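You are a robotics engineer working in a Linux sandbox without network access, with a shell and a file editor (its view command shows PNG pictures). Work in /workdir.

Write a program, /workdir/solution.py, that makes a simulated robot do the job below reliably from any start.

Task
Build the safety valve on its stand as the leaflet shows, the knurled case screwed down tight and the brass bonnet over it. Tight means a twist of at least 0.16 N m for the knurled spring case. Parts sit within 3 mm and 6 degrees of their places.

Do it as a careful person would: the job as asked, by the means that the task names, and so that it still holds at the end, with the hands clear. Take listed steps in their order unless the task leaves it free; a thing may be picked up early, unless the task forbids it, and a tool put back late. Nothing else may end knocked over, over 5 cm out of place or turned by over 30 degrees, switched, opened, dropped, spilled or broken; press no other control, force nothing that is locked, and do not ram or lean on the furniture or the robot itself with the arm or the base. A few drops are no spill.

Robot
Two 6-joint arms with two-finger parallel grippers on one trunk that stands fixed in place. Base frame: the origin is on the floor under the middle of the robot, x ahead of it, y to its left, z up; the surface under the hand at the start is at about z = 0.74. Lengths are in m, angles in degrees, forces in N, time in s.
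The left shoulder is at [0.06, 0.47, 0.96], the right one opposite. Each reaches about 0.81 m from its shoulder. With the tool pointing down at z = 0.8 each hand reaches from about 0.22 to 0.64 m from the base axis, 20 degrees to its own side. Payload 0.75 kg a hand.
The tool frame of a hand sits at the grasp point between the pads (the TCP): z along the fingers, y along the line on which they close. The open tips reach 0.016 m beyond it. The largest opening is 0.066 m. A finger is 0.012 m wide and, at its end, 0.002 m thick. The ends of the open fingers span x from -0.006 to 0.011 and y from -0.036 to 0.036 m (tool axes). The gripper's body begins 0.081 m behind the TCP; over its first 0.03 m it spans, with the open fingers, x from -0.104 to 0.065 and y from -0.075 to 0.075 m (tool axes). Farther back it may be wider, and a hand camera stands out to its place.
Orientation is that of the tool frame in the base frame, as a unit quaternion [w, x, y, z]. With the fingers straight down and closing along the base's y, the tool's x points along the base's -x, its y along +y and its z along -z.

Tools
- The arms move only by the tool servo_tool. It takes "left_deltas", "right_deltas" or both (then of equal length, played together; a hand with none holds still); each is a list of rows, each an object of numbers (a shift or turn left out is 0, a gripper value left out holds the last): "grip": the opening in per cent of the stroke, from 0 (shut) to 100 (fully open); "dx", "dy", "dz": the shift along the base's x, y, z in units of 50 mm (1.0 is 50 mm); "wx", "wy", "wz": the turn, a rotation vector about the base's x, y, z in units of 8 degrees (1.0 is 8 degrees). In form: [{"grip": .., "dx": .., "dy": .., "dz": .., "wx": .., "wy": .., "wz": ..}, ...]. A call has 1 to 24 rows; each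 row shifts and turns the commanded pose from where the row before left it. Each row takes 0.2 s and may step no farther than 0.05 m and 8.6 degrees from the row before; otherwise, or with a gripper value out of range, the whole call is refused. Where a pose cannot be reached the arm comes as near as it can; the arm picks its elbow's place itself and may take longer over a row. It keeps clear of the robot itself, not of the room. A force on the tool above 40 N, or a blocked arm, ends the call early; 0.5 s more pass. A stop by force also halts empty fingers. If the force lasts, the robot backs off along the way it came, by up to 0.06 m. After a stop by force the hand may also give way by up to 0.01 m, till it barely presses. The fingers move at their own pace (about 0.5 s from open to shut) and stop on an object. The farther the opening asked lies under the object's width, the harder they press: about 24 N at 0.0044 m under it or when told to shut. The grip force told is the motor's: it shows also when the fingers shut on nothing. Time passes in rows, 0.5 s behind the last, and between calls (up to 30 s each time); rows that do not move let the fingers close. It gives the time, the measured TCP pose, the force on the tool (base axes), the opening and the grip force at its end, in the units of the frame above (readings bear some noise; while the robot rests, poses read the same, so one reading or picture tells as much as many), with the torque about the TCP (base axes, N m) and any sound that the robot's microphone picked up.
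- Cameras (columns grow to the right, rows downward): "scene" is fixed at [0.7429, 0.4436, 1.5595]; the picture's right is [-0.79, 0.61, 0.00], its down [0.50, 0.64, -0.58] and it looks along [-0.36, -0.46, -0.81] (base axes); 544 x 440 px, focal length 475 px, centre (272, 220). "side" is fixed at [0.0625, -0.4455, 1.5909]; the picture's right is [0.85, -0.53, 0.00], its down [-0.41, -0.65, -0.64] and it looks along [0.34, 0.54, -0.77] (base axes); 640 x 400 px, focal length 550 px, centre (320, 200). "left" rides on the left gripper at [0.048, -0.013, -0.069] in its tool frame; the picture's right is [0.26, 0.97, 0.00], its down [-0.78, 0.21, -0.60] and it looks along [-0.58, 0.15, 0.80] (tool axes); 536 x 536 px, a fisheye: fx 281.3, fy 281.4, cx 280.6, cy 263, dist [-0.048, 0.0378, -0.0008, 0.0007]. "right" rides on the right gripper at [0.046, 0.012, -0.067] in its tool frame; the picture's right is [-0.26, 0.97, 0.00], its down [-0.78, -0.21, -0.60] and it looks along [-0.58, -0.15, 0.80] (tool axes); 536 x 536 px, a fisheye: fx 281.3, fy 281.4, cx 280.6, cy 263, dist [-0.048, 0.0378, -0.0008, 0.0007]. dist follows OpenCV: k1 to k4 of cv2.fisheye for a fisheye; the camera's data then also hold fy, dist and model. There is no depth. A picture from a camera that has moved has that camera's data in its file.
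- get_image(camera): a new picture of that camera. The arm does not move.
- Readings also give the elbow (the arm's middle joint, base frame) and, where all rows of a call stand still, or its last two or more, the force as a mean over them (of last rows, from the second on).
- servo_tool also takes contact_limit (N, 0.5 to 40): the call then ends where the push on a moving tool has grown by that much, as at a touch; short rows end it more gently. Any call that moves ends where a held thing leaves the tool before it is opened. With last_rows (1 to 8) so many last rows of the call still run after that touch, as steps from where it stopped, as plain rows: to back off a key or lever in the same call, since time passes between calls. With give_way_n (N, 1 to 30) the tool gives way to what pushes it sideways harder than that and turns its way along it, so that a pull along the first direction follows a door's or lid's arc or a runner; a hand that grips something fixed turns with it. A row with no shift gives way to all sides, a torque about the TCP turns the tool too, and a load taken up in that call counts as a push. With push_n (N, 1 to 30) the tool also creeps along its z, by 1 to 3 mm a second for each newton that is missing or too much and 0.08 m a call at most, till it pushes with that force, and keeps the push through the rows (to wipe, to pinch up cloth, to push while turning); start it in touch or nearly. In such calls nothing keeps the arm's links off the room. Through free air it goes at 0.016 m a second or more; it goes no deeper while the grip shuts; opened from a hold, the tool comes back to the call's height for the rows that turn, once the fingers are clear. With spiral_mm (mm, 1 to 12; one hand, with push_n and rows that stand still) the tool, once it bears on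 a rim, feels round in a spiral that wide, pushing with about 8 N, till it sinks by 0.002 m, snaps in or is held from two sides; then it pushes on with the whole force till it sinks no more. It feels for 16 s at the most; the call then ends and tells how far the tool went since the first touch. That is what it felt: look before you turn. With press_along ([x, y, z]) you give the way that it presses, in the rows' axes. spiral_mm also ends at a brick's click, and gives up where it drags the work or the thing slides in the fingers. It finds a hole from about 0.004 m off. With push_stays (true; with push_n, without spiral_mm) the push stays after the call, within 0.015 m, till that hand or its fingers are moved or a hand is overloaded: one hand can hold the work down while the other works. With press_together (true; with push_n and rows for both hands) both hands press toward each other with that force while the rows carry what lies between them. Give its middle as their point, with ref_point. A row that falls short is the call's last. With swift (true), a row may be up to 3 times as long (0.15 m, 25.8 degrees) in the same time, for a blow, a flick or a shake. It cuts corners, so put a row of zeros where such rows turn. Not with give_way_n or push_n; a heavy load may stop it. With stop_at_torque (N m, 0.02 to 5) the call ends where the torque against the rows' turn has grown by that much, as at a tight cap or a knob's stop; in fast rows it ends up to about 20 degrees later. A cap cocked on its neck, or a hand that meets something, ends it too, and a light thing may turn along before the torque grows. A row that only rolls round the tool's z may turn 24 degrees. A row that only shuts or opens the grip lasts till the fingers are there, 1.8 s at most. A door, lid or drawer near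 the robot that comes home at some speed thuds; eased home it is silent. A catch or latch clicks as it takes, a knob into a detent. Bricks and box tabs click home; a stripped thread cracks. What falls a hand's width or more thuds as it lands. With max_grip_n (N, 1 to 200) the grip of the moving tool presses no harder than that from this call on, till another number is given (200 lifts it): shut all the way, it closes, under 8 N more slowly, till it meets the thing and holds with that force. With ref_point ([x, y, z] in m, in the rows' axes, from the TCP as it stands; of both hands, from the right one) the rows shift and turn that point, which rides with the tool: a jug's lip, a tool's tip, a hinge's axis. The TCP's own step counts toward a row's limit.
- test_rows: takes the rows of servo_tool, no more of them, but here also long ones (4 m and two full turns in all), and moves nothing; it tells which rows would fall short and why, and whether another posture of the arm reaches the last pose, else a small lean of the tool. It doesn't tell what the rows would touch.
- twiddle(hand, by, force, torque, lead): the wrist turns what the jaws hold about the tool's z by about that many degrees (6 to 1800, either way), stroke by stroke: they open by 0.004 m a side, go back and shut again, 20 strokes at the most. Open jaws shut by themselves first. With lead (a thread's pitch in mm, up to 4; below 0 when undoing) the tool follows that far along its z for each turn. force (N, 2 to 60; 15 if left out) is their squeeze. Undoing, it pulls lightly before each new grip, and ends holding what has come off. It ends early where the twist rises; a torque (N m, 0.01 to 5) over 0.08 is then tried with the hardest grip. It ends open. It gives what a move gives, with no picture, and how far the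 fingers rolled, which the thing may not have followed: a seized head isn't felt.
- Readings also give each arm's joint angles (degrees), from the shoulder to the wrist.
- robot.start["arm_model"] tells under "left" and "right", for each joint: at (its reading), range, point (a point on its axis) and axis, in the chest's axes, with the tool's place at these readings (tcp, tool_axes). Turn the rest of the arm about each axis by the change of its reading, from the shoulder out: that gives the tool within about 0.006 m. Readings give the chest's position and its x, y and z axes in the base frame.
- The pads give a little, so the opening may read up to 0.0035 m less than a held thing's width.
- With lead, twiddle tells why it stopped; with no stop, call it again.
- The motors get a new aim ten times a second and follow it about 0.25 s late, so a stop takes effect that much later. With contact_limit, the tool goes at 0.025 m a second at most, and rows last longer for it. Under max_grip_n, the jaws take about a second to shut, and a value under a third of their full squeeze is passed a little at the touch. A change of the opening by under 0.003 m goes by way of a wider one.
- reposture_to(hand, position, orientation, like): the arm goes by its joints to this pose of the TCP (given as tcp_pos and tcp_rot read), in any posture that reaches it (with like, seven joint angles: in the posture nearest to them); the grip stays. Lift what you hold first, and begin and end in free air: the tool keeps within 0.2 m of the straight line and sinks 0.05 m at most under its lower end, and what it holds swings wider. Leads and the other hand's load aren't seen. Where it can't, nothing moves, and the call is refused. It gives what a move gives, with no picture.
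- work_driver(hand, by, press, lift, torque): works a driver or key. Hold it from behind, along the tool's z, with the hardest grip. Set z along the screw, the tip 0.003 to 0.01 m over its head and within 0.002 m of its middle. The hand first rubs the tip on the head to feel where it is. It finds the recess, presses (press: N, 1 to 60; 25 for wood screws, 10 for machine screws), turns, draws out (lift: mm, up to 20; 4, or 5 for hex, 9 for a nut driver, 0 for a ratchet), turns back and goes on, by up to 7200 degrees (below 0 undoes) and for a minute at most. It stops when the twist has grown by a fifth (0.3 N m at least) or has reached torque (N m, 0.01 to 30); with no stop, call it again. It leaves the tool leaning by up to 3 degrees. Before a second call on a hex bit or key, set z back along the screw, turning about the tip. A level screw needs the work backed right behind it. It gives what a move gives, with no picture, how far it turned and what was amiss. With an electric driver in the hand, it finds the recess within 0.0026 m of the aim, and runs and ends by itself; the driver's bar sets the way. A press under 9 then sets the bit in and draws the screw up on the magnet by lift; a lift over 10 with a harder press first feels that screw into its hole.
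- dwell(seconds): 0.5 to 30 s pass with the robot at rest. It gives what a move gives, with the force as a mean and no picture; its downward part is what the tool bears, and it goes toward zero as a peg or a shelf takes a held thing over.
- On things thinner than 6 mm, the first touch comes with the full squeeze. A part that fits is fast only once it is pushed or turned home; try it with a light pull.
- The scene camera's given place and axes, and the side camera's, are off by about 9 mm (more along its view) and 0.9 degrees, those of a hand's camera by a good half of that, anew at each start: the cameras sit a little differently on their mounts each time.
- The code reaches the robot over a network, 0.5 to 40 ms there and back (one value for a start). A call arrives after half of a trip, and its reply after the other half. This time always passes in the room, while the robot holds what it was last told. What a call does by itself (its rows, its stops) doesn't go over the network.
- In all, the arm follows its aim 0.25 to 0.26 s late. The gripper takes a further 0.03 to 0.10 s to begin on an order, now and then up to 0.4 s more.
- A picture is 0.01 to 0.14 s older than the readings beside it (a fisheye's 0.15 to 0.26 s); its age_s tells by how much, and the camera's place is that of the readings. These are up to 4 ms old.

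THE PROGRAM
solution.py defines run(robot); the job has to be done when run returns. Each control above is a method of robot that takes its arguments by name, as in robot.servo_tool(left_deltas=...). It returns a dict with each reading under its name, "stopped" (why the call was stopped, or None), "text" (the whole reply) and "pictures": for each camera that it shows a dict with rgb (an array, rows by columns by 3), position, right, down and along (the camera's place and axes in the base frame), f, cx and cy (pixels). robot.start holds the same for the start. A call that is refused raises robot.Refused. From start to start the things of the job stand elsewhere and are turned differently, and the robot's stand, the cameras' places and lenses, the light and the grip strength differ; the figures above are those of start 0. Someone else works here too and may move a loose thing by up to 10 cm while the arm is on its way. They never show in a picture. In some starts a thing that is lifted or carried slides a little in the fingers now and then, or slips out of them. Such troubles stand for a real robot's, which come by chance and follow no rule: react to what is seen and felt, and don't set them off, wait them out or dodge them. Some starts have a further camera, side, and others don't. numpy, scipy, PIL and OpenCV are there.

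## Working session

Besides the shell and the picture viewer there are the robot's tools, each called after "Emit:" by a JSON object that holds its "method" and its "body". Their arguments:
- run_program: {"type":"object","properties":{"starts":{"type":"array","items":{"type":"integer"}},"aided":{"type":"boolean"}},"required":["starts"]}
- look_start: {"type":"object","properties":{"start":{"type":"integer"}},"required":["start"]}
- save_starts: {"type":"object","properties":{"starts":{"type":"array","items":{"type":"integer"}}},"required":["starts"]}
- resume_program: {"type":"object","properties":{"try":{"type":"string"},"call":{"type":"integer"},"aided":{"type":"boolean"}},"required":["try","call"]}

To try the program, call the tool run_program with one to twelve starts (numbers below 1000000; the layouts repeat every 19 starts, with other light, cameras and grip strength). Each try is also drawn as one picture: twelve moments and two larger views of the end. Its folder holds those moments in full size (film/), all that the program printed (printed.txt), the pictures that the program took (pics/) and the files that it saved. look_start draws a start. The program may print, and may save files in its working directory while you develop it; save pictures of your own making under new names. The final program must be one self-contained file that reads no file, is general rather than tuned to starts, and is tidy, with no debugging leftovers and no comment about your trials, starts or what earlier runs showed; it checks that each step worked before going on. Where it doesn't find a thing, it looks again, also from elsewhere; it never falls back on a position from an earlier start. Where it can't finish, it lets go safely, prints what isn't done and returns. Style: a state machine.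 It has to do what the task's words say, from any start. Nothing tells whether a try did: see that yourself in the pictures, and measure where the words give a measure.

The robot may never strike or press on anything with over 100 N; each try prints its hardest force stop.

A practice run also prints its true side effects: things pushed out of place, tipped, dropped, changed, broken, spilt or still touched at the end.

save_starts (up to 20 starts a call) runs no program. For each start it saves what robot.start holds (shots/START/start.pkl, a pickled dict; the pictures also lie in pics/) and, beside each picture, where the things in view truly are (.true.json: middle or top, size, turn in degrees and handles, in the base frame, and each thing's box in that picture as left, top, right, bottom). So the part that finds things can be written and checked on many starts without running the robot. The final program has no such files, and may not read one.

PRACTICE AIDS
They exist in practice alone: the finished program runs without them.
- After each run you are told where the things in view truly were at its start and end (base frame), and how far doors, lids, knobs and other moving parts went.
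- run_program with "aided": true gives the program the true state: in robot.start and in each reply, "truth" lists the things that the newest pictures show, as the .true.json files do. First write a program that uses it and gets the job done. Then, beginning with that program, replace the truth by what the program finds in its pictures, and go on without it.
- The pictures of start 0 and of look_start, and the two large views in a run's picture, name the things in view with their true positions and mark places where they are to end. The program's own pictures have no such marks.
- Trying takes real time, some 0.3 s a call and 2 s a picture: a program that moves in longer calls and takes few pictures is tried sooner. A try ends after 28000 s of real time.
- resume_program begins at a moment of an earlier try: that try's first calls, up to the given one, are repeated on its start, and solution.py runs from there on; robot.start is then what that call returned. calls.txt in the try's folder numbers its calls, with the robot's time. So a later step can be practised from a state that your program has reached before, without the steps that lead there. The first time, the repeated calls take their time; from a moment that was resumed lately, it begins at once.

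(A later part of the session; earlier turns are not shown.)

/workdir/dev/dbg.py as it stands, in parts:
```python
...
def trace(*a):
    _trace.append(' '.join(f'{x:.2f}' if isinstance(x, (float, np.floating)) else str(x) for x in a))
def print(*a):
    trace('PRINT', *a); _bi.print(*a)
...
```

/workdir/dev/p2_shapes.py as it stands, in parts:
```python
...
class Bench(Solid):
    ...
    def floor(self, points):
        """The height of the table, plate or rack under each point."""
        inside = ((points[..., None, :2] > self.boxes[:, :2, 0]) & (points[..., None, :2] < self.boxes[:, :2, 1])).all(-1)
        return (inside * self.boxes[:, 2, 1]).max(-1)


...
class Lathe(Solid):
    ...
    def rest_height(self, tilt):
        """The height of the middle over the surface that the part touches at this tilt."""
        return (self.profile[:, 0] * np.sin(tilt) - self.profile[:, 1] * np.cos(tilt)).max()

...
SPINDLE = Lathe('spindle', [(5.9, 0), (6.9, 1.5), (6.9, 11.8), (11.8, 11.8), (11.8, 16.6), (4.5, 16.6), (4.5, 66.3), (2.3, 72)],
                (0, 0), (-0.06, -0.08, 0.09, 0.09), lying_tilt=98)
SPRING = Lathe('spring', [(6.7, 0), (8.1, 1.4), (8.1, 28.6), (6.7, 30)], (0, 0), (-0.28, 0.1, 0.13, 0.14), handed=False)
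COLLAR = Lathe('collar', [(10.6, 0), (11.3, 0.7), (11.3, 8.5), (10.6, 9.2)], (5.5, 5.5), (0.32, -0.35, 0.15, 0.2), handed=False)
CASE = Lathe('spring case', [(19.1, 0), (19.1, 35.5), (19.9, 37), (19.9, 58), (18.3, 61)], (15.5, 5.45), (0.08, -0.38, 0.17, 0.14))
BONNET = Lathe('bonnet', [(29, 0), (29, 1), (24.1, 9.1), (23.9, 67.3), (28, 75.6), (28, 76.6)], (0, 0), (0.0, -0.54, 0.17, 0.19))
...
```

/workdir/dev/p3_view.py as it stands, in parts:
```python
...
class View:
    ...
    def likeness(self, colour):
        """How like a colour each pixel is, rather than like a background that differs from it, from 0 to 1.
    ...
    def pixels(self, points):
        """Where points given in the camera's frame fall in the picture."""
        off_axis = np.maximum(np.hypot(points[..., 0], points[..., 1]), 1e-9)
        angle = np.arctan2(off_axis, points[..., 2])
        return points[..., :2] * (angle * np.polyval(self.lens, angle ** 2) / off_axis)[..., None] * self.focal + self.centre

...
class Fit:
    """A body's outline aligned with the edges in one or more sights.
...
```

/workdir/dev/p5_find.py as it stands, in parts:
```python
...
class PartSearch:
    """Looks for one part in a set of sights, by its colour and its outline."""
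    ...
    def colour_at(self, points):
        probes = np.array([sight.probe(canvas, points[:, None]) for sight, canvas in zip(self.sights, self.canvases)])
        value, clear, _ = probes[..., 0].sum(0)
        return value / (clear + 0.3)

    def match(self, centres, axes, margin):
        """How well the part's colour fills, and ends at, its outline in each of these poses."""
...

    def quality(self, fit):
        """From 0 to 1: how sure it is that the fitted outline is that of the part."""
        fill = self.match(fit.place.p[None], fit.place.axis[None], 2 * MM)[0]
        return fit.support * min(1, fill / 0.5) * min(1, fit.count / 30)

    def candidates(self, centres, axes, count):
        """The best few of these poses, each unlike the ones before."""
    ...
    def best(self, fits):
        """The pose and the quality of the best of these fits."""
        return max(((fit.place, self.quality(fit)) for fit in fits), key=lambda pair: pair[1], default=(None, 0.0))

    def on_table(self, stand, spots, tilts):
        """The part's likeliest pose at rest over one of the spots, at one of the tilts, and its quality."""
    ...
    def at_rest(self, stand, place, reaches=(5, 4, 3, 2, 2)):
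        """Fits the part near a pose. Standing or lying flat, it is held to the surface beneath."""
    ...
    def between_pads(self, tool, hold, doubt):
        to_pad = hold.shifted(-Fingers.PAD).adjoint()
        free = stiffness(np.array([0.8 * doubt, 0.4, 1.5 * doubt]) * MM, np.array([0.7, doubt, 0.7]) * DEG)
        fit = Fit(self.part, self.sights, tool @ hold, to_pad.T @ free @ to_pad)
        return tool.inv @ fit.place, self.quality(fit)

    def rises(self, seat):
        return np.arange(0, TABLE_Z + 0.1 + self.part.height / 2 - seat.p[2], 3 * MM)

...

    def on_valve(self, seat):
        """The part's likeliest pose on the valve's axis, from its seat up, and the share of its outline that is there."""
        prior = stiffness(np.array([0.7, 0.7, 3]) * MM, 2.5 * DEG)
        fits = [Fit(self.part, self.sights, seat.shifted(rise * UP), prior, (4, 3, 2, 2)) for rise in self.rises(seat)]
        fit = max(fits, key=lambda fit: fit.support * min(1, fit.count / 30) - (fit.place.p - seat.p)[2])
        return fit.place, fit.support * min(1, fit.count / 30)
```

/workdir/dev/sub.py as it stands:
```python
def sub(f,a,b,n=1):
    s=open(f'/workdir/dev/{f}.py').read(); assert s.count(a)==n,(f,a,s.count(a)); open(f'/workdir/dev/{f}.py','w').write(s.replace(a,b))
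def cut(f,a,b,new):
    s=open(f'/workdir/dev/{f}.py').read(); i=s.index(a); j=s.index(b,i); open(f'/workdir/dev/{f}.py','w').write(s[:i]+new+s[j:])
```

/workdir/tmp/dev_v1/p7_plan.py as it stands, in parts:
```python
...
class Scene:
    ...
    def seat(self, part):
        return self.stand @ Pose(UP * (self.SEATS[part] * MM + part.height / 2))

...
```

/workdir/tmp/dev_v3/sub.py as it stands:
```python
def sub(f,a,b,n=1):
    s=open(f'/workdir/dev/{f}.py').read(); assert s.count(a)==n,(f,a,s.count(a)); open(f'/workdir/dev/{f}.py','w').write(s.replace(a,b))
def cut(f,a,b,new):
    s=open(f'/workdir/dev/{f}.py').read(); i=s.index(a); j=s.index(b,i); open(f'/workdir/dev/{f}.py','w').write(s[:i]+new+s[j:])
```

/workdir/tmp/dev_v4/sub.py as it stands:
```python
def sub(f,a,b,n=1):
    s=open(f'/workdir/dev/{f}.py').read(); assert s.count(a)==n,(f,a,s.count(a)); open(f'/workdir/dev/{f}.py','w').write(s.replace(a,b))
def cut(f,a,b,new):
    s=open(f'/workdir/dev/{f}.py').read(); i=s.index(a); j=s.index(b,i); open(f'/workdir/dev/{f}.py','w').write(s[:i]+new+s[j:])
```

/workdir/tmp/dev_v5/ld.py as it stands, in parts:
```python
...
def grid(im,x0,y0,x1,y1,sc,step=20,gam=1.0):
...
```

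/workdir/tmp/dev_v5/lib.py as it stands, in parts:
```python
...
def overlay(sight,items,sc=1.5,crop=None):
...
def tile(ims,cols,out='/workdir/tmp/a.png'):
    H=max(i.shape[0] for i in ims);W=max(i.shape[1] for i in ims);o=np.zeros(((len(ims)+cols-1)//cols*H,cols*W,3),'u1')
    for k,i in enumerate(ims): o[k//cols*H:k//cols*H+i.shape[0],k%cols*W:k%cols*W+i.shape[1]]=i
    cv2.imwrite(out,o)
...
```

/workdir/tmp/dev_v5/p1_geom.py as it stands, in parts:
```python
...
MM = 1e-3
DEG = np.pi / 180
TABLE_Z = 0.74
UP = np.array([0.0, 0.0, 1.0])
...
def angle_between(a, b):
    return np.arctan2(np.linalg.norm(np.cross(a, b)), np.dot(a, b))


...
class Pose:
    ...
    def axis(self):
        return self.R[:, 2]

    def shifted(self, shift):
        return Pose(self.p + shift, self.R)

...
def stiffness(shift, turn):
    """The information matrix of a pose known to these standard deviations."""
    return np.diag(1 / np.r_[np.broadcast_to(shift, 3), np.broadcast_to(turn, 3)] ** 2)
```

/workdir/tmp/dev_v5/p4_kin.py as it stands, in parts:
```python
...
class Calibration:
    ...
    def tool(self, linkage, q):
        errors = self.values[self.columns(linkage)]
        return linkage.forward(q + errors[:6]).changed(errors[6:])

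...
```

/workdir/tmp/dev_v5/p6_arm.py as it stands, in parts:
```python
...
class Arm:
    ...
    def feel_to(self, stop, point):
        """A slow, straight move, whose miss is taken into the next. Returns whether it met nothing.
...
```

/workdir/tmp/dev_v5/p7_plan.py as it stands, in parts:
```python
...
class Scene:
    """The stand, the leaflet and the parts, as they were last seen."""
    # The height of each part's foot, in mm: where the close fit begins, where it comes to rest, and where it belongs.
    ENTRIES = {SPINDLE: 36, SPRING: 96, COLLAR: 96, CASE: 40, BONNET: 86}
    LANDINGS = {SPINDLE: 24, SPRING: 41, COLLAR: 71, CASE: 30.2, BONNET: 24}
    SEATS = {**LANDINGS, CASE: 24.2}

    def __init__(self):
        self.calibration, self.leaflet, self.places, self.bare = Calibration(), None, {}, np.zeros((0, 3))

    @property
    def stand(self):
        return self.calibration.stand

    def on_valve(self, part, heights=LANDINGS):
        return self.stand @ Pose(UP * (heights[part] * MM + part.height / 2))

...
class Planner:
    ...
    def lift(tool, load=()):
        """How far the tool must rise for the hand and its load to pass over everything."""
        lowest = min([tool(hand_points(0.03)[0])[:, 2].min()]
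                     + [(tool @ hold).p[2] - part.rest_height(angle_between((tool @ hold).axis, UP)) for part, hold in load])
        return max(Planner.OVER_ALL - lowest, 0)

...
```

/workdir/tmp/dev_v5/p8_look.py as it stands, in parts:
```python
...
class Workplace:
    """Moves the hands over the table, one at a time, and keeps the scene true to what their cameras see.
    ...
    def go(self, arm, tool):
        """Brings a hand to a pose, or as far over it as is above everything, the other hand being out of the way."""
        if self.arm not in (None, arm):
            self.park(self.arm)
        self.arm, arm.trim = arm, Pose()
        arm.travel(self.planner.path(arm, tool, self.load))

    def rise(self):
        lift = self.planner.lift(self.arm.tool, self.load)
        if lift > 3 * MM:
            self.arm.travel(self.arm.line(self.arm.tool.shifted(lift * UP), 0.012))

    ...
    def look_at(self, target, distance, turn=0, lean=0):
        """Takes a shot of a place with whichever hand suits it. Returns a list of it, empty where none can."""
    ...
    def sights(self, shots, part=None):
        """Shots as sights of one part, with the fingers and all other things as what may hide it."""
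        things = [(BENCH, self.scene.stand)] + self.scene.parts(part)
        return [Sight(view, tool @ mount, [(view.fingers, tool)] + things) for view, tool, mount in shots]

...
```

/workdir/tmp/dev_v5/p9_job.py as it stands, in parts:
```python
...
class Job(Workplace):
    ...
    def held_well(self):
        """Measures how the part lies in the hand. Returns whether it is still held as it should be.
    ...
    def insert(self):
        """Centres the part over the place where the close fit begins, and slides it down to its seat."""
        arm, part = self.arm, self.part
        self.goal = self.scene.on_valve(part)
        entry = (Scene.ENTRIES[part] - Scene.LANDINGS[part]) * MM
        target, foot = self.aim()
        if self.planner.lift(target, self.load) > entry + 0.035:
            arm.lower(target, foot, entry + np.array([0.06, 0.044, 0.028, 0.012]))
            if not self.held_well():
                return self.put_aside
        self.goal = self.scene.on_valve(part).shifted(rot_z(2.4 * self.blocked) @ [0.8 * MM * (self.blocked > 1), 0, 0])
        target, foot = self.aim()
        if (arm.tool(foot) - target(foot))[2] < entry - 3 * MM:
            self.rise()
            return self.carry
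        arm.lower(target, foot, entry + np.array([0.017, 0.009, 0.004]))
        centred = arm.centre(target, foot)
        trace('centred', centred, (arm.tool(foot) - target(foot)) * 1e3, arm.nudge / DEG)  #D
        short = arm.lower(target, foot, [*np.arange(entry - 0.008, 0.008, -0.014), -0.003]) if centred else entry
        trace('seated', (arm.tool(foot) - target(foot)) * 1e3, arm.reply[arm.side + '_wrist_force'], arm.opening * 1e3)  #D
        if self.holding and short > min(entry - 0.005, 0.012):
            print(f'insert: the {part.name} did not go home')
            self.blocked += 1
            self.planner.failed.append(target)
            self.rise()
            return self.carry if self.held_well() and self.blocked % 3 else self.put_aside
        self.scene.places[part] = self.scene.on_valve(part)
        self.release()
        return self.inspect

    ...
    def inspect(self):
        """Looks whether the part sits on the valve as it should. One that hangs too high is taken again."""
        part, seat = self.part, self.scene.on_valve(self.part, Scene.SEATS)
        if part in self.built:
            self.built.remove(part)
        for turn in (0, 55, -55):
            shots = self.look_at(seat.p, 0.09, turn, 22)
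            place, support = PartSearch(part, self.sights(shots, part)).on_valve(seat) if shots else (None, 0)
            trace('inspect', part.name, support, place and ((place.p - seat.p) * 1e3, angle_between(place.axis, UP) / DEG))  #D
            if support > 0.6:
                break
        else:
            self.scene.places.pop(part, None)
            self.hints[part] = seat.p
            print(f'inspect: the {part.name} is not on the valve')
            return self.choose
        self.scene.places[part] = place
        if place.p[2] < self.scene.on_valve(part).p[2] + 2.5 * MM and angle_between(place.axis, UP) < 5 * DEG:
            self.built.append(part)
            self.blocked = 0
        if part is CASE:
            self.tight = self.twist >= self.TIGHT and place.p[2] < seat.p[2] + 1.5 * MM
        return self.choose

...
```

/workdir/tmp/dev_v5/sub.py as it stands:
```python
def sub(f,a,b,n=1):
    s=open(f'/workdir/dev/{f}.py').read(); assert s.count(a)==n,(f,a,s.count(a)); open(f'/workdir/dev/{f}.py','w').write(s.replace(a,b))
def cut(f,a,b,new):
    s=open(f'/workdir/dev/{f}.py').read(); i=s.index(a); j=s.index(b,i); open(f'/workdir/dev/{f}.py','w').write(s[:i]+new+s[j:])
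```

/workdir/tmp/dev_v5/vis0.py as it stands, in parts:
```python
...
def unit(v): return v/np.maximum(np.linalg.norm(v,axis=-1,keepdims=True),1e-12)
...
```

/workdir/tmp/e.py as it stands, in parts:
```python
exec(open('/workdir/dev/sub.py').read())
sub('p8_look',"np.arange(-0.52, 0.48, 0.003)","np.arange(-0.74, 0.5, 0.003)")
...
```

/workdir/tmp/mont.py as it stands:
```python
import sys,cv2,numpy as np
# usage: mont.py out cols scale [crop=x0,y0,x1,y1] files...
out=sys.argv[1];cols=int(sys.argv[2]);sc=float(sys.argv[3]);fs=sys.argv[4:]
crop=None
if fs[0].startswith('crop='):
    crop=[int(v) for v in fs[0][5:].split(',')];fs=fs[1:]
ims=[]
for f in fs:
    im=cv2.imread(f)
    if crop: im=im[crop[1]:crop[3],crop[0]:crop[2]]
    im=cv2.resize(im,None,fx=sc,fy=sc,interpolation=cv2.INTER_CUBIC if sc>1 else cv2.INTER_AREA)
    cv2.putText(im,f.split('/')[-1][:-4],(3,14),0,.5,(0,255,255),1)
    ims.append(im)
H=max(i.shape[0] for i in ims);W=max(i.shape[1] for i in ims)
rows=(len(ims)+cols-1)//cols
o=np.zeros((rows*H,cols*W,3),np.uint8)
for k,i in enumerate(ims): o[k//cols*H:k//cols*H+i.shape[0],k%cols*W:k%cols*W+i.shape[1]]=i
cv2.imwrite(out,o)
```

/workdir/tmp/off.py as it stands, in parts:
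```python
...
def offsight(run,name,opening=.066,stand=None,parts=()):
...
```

```bash
cd /workdir; python3 - <<'E'
exec(open('dev/sub.py').read())
sub('p7_plan','''    SEATS = {**LANDINGS, CASE: 24.2}
''','''    SEATS = {**LANDINGS, CASE: 24.2}
    # How far above its landing a part is well enough engaged to be let go.
    SLACKS = {SPINDLE: 7, SPRING: 12, COLLAR: 12, CASE: 2, BONNET: 12}
''')
sub('p9_job','''        if self.planner.lift(target, self.load) > entry + 0.035:
''','''        if self.planner.lift(target, self.load) > entry + 0.035 or self.blocked % 2:
''')
cut('p9_job','''        if self.holding and short > min(entry''','''        self.scene.places[part] = self.scene.on_valve(part)
''','''        if self.holding and short > Scene.SLACKS[part] * MM:
            print(f'insert: the {part.name} did not go home')
            self.blocked += 1
            if self.blocked % 2:
                arm.feel_to(target.shifted((entry + 0.016) * UP), foot)
                return self.insert
            self.planner.failed.append(target)
            self.rise()
            return self.carry if self.held_well() and self.blocked % 6 else self.put_aside
''')
cut('p9_job','''        for turn in (0, 55, -55):
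            shots = self.look_at(seat.p, 0.09''','''        self.scene.places[part] = place
''','''        shots, place, quality = [], None, 0.0
        for turn in (0, 55, -55):
            shots += self.look_at(seat.p, 0.09, turn, 22)
            if shots and quality <= self.SURE:
                place, quality = PartSearch(part, self.sights(shots, part)).on_valve(seat)
            trace('inspect', part.name, quality, place and ((place.p - seat.p) * 1e3, angle_between(place.axis, UP) / DEG))  #D
            if quality > self.SURE:
                break
        if quality < self.GOOD + 0.05:
            self.scene.places.pop(part, None)
            self.hints[part] = seat.p
            print(f'inspect: the {part.name} is not on the valve')
            return self.choose
''')
E
sed -n '/def inspect/,/# ---- screwing/p' dev/p9_job.py; cat runs/024_start44/printed.txt; ls runs/024_start44/pics/*.png | xargs -n1 basename | tr '\n' ' '
```

```text
    def inspect(self):
        """Looks whether the part sits on the valve as it should. One that hangs too high is taken again."""
        part, seat = self.part, self.scene.on_valve(self.part, Scene.SEATS)
        if part in self.built:
            self.built.remove(part)
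        shots, place, quality = [], None, 0.0
        for turn in (0, 55, -55):
            shots += self.look_at(seat.p, 0.09, turn, 22)
            if shots and quality <= self.SURE:
                place, quality = PartSearch(part, self.sights(shots, part)).on_valve(seat)
            trace('inspect', part.name, quality, place and ((place.p - seat.p) * 1e3, angle_between(place.axis, UP) / DEG))  #D
            if quality > self.SURE:
                break
        if quality < self.GOOD + 0.05:
            self.scene.places.pop(part, None)
            self.hints[part] = seat.p
            print(f'inspect: the {part.name} is not on the valve')
            return self.choose
        self.scene.places[part] = place
        if place.p[2] < self.scene.on_valve(part).p[2] + 2.5 * MM and angle_between(place.axis, UP) < 5 * DEG:
            self.built.append(part)
            self.blocked = 0
        if part is CASE:
            self.tight = self.twist >= self.TIGHT and place.p[2] < seat.p[2] + 1.5 * MM
        return self.choose

    # ---- screwing the case down
approach: the spindle is not where it was
take: the right arm was stopped: stopped in row 10 (right hand): the held thing left the tool; the commanded pose is now the measured one
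the spindle is nowhere to be seen
Not done: the spindle is not fitted; the spring is not fitted; the collar is not fitted; the spring case is not fitted; the bonnet is not fitted; the spring case is not tight
000_left.png 000_right.png 000_scene.png 000_side.png 007_right.png 010_right.png 014_right.png 018_right.png 022_right.png 025_right.png 030_left.png 033_left.png 037_left.png 041_left.png 045_left.png 048_left.png 053_right.png 058_right.png 071_right.png 075_right.png 087_right.png 091_right.png 102_right.png 105_right.png 117_right.png 121_right.png 136_right.png 139_right.png 151_right.png 155_right.png 167_right.png 170_right.png 179_right.png 184_right.png 188_right.png 191_right.png 195_right.png 198_right.png 201_right.png 205_right.png 208_right.png 211_right.png 215_right.png 218_right.png 221_right.png 224_right.png 228_right.png 231_right.png 235_right.png 238_right.png 241_right.png 244_right.png 248_right.png 251_right.png 254_right.png 257_right.png 261_right.png 264_right.png 267_right.png 270_right.png 274_right.png 277_right.png 280_right.png 283_right.png 289_left.png 294_right.png 299_right.png 302_right.png 306_left.png 309_left.png 312_left.png 316_left.png 319_left.png 322_left.png 326_right.png 329_right.png 333_right.png 337_left.png 340_left.png 343_left.png 347_left.png 350_left.png 353_left.png 356_left.png 361_right.png 367_left.png 371_right.png 374_right.png 377_right.png 382_left.png 385_left.png 388_left.png 391_left.png 394_left.png 397_left.png 402_right.png 405_right.png 408_right.png 412_left.png 415_left.png 418_left.png 422_left.png 425_left.png 428_left.png 431_left.png 434_left.png 437_left.png 441_left.png 444_left.png 447_left.png 450_left.png 453_left.png 456_left.png 459_left.png 463_left.png 466_left.png 469_left.png 472_left.png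 475_left.png 478_left.png 481_left.png 484_left.png 488_left.png 491_left.png 494_left.png 497_left.png 500_left.png 503_left.png 507_left.png 513_right.png 518_left.png 521_left.png 524_left.png 527_left.png 531_left.png 534_left.png 537_left.png 541_right.png 546_right.png 560_right.png 563_right.png 566_right.png 569_right.png 572_right.png 575_right.png 578_right.png 581_right.png 585_right.png 588_right.png 591_right.png 594_right.png 597_right.png 600_right.png 603_right.png 606_right.png 609_right.png 612_right.png 617_left.png 620_left.png 623_left.png 626_left.png 629_left.png 632_left.png 635_left.png 638_left.png 641_left.png 645_left.png 648_left.png 651_left.png 655_right.png 658_right.png 661_right.png 664_right.png 667_right.png 670_right.png 673_right.png 679_left.png 684_right.png 688_left.png 691_left.png 694_left.png 697_left.png 700_left.png 703_left.png 708_right.png 711_right.png 714_right.png 718_left.png 723_right.png 728_left.png 731_left.png 734_left.png 737_left.png 741_left.png 744_left.png 747_left.png 751_right.png 754_right.png 757_right.png 760_right.png 763_right.png 766_right.png 
```

```bash
cd /workdir; python3 - <<'E'
exec(open('dev/sub.py').read())
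cut('p5_find','    def rises(self, seat):','        return fit.place, fit.support * min(1, fit.count / 30)\n','@@')
sub('p5_find','@@        return fit.place, fit.support * min(1, fit.count / 30)\n','''    def on_valve(self, seat):
        """The part's likeliest pose on the valve, from its seat up, and its quality. It may have caught askew."""
        rises = np.arange(0, TABLE_Z + 0.1 + self.part.height / 2 - seat.p[2], 3 * MM)
        prior = stiffness(np.array([0.7, 0.7, 3]) * MM, 2.5 * DEG)
        fits = [Fit(self.part, self.sights, seat.shifted(rise * UP), prior, (4, 3, 2, 2)) for rise in rises]
        fit = max(fits, key=lambda fit: fit.support * min(1, fit.count / 30) - (fit.place.p - seat.p)[2])
        upright = fit.place, fit.support * min(1, fit.count / 30)
        if upright[1] > 0.75:
            return upright
        across, leans = np.arange(-9, 10, 3) * MM, np.tan(np.arange(-24, 25, 6) * DEG)
        poses = grid(across, across, rises, leans, leans, [1])
        askew = self.best(Fit(self.part, self.sights, place, stiffness(3 * MM, 8 * DEG), (6, 5, 4, 3, 2, 2))
                          for place in self.candidates(seat.p + poses[:, :3], unit(poses[:, 3:]), 8))
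        return askew if askew[1] > upright[1] + 0.07 else upright
''')
cut('p9_job','''        shots, place, quality = [], None, 0.0''','''            self.scene.places.pop(part, None)''','''        shots = []
        for turn in (0, 55, -55):
            shots += self.look_at(seat.p, 0.09, turn, 22)
            place, quality = PartSearch(part, self.sights(shots, part)).on_valve(seat) if shots else (None, 0.0)
            trace('inspect', part.name, quality, place and ((place.p - seat.p) * 1e3, angle_between(place.axis, UP) / DEG))  #D
            if quality > self.SURE:
                break
        if quality < self.GOOD + 0.05:
''')
sub('p9_job','''One that hangs too high is taken again.''','''One that hangs too high or askew is taken again.''')
sub('p9_job','''        if place.p[2] < self.scene.on_valve(part).p[2] + 2.5 * MM and angle_between(place.axis, UP) < 5 * DEG:
''','''        miss = place.p - self.scene.on_valve(part).p
        if max(miss[2], np.hypot(*miss[:2])) < 2.5 * MM and angle_between(place.axis, UP) < 5 * DEG:
''')
sub('p2_shapes','''        """The height of the table, plate or rack under each point."""''','''        """The height of the table, plate, flange or rack under each point."""''')
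sub('p2_shapes','''        return (inside * self.boxes[:, 2, 1]).max(-1)''','''        on_flange = np.abs(np.linalg.norm(points[..., :2], axis=-1) - 0.025) < 0.005
        return np.where(on_flange, self.cylinders[1, 2], (inside * self.boxes[:, 2, 1]).max(-1))''')
sub('p5_find','''    def quality(self, fit):
        """From 0 to 1: how sure it is that the fitted outline is that of the part."""''','''    def quality(self, fit, samples=30):
        """From 0 to 1: how sure it is that the fitted outline is that of the part. Fewer samples than these count against it."""''')
sub('p5_find','''min(1, fill / 0.5) * min(1, fit.count / 30)''','''min(1, fill / 0.5) * min(1, fit.count / samples)''')
sub('p5_find','''        return tool.inv @ fit.place, self.quality(fit)''','''        return tool.inv @ fit.place, self.quality(fit, 10 + 8 * doubt)''')
E
cd runs/024_start44/pics; python3 /workdir/tmp/mont.py /workdir/tmp/a.png 4 0.9 167_right.png 170_right.png 179_right.png 184_right.png 188_right.png 191_right.png 195_right.png 198_right.png 541_right.png 546_right.png 560_right.png 563_right.png
```

```text
(no output)
```

View /workdir/tmp/a.png

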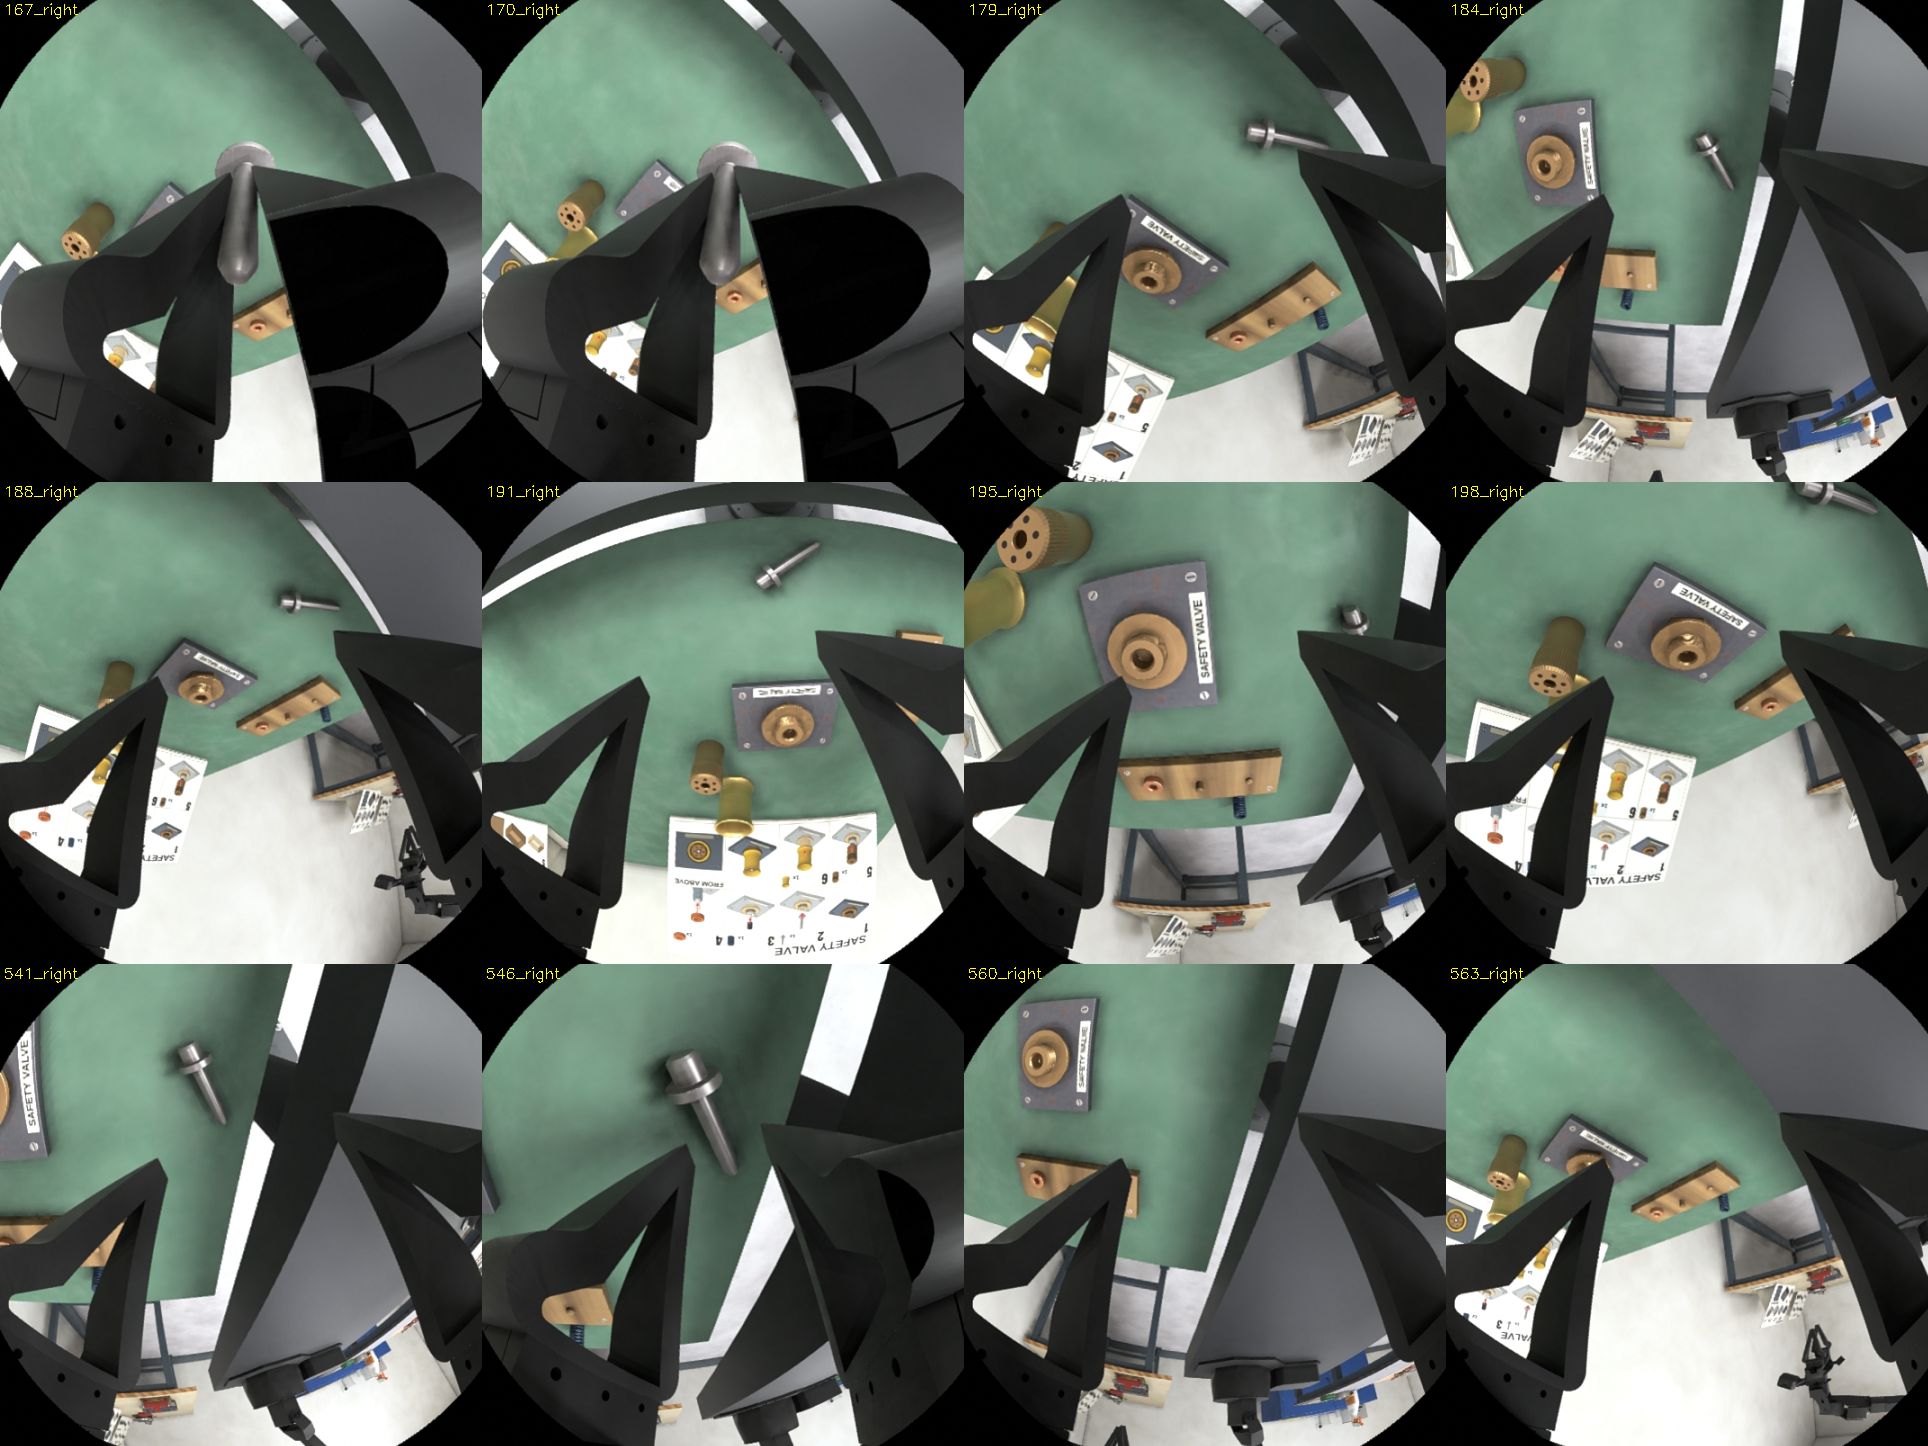

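```bash
cd /workdir; cat > tmp/c44.py <<'E'
exec(open('/workdir/tmp/off.py').read())
import os
stand=None;S=[];ims=[]
for n in ('184','188','191'):
    s,stand,sup=offsight('024_start44',n+'_right',stand=stand);S.append(s);print(sup,stand.p)
SP=Workplace.SPOTS;near=np.array([.26,-.12,TABLE_Z])
spots=SP[np.linalg.norm((SP-near)[:,:2],axis=1)<.16]
ps=PartSearch(SPINDLE,S)
t=time.time();pl,q=ps.on_table(stand,spots,(0,98));print(q,pl and (pl.p,pl.axis),time.time()-t)
mid=spots+UP*SPINDLE.rest_height(98*DEG);l=ps.colour_at(mid);print(len(spots),(l>.35).sum(),np.sort(l)[::-1][2500])
for s in S: ims.append(overlay(s,[(SPINDLE,pl)] if pl else [],1.2))
for s in S: ims.append(cv2.cvtColor(cv2.resize((s.view.likeness(SPINDLE.colour)*s.clear*255).astype('u1'),None,fx=1.2,fy=1.2),cv2.COLOR_GRAY2BGR))
tile(ims,3)
E
python3 tmp/c44.py
```

```text
0.7999402574779556 [ 0.4  -0.08  0.74]
0.7269828630524956 [ 0.4  -0.08  0.74]
0.8329409320058156 [ 0.4  -0.08  0.74]
0.6135124655241042 (array([ 0.35, -0.07,  0.76]), array([-0.02,  0.99, -0.14])) 0.8752903938293457
7811 1444 0.011177056
```

View /workdir/tmp/a.png

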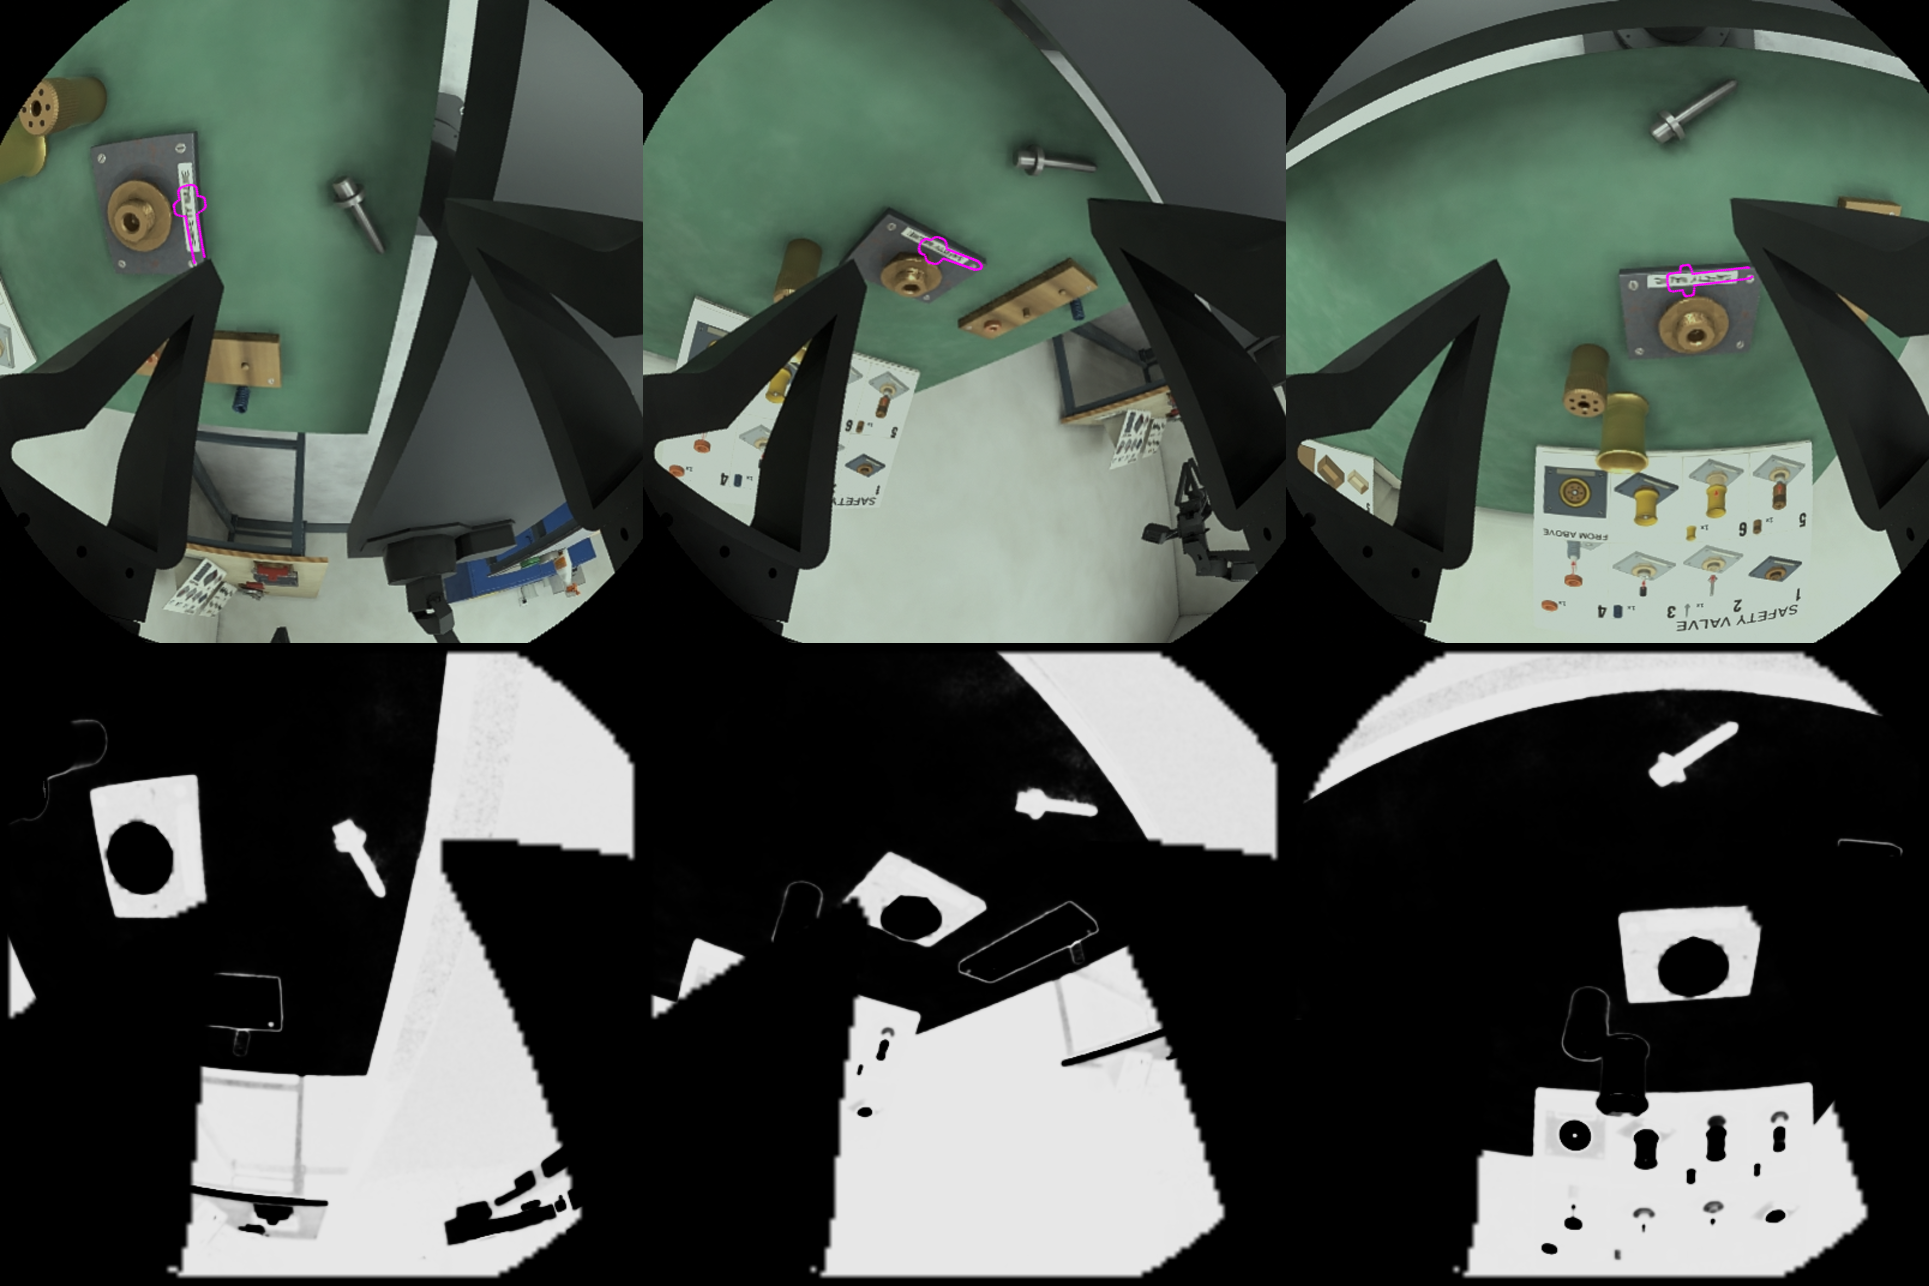

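```bash
cd /workdir; cat > tmp/c44b.py <<'E'
exec(open('/workdir/tmp/c44.py').read().split('t=time')[0])
oc=PartSearch.candidates
def cand(self,c,a,n):
    for pl in oc(self,c,a,12):
        f=self.at_rest(stand,pl)
        print(pl.p*1e3,pl.axis,self.match(pl.p[None],pl.axis[None],2.8*MM),'->',f.place.p*1e3,f.place.axis,f.count,f'{f.support:.2f} {self.quality(f):.2f}',self.match(f.place.p[None],f.place.axis[None],2*MM));yield pl
PartSearch.candidates=cand
ps.on_table(stand,spots,(0,98))
sp=spots[spots[:,0]<.29];print();pl,q=ps.on_table(stand,sp,(0,98))
for s in S:
    f=Fit(SPINDLE,[s],pl,stiffness(5*MM,8*DEG));print(f.place.p*1e3,f.place.axis,f.support)
    ims.append(overlay(s,[(SPINDLE,pl)],5,(s.view.pixels(s.to_camera(pl.p)),300)))
tile(ims,3)
E
python3 tmp/c44b.py
```

```text
0.7999402574779556 [ 0.4  -0.08  0.74]
0.7269828630524956 [ 0.4  -0.08  0.74]
0.8329409320058156 [ 0.4  -0.08  0.74]
[220.   -80.   748.99] [-0.5   0.86 -0.14] [0.75] -> [219.13 -78.91 748.96] [-0.45  0.88 -0.14] 345 0.48 0.48 [0.57]
[352.   -83.   758.99] [ 0.    0.99 -0.14] [0.6] -> [351.37 -82.32 758.85] [-0.02  0.99 -0.14] 345 0.57 0.57 [0.56]
[ 352.   -104.    758.99] [ 0.    0.99 -0.14] [0.58] -> [ 351.95 -105.24  758.87] [ 0.02  0.99 -0.14] 345 0.53 0.53 [0.54]
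[349.   -68.   758.99] [ 0.    0.99 -0.14] [0.57] -> [349.28 -66.36 758.92] [-0.02  0.99 -0.14] 317 0.61 0.61 [0.53]
[349.   -83.   758.99] [ 0.17 -0.98 -0.14] [0.57] -> [349.22 -84.12 758.7 ] [ 0.15 -0.98 -0.14] 356 0.57 0.57 [0.52]
[ 349.   -104.    758.99] [-0.   -0.99 -0.14] [0.56] -> [ 350.12 -105.42  758.88] [ 0.02 -0.99 -0.14] 354 0.59 0.59 [0.52]
[ 175.   -152.    748.99] [ 0.    0.99 -0.14] [0.54] -> [ 174.63 -153.22  748.84] [-0.01  0.99 -0.14] 358 0.36 0.34 [0.49]
[349.   -71.   758.99] [ 0.17 -0.98 -0.14] [0.54] -> [348.6  -69.37 758.79] [ 0.17 -0.97 -0.14] 318 0.57 0.56 [0.49]
[349.   -56.   758.99] [ 0.    0.99 -0.14] [0.53] -> [348.85 -56.96 758.98] [-0.04  0.99 -0.14] 290 0.54 0.53 [0.49]
[226.   -89.   748.99] [-0.5   0.86 -0.14] [0.53] -> [224.71 -87.95 748.92] [-0.44  0.89 -0.14] 345 0.44 0.44 [0.51]
[220.   -77.   748.99] [ 0.5  -0.86 -0.14] [0.53] -> [219.59 -75.82 748.94] [ 0.48 -0.87 -0.14] 349 0.41 0.38 [0.47]
[358.   -86.   758.99] [-0.34 -0.93 -0.14] [0.53] -> [358.83 -87.6  759.02] [-0.36 -0.92 -0.14] 315 0.50 0.48 [0.47]

[220.   -80.   748.99] [-0.5   0.86 -0.14] [0.75] -> [219.13 -78.91 748.96] [-0.45  0.88 -0.14] 345 0.48 0.48 [0.57]
[ 175.   -152.    748.99] [ 0.    0.99 -0.14] [0.54] -> [ 174.63 -153.22  748.84] [-0.01  0.99 -0.14] 358 0.36 0.34 [0.49]
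[226.   -89.   748.99] [-0.5   0.86 -0.14] [0.53] -> [224.71 -87.95 748.92] [-0.44  0.89 -0.14] 345 0.44 0.44 [0.51]
[220.   -77.   748.99] [ 0.5  -0.86 -0.14] [0.53] -> [219.59 -75.82 748.94] [ 0.48 -0.87 -0.14] 349 0.41 0.38 [0.47]
[169.    -5.   748.99] [-0.   -0.99 -0.14] [0.53] -> [169.21  -4.17 748.97] [ 0.01 -0.99 -0.14] 296 0.32 0.28 [0.43]
[172.   -56.   748.99] [-0.   -0.99 -0.14] [0.53] -> [171.87 -54.79 748.96] [ 0.05 -0.99 -0.14] 344 0.32 0.31 [0.49]
[ 172.   -113.    748.99] [ 0.17 -0.98 -0.14] [0.53] -> [ 171.83 -113.29  749.  ] [ 0.11 -0.98 -0.14] 341 0.37 0.36 [0.49]
[172.   -92.   748.99] [-0.   -0.99 -0.14] [0.53] -> [171.43 -90.6  749.  ] [ 0.01 -0.99 -0.14] 352 0.34 0.32 [0.46]
[ 172.   -110.    748.99] [ 0.    0.99 -0.14] [0.52] -> [ 172.02 -110.02  748.98] [-0.05  0.99 -0.14] 349 0.36 0.33 [0.46]
[172.   -44.   748.99] [-0.   -0.99 -0.14] [0.52] -> [170.34 -44.41 748.92] [ 0.02 -0.99 -0.14] 338 0.35 0.29 [0.42]
[172.   -32.   748.99] [-0.   -0.99 -0.14] [0.52] -> [170.01 -33.53 748.94] [ 0.01 -0.99 -0.14] 326 0.35 0.29 [0.42]
[ 175.   -185.    748.99] [ 0.    0.99 -0.14] [0.52] -> [ 174.43 -185.83  748.99] [-0.04  0.99 -0.14] 314 0.32 0.28 [0.44]
[216.61 -77.57 741.69] [-0.52  0.83 -0.21] 0.697108845533924
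[219.99 -77.47 744.03] [-0.54  0.83 -0.14] 0.5781451254832913
[219.1  -79.1  750.25] [-0.46  0.88 -0.11] 0.524852599253536
```

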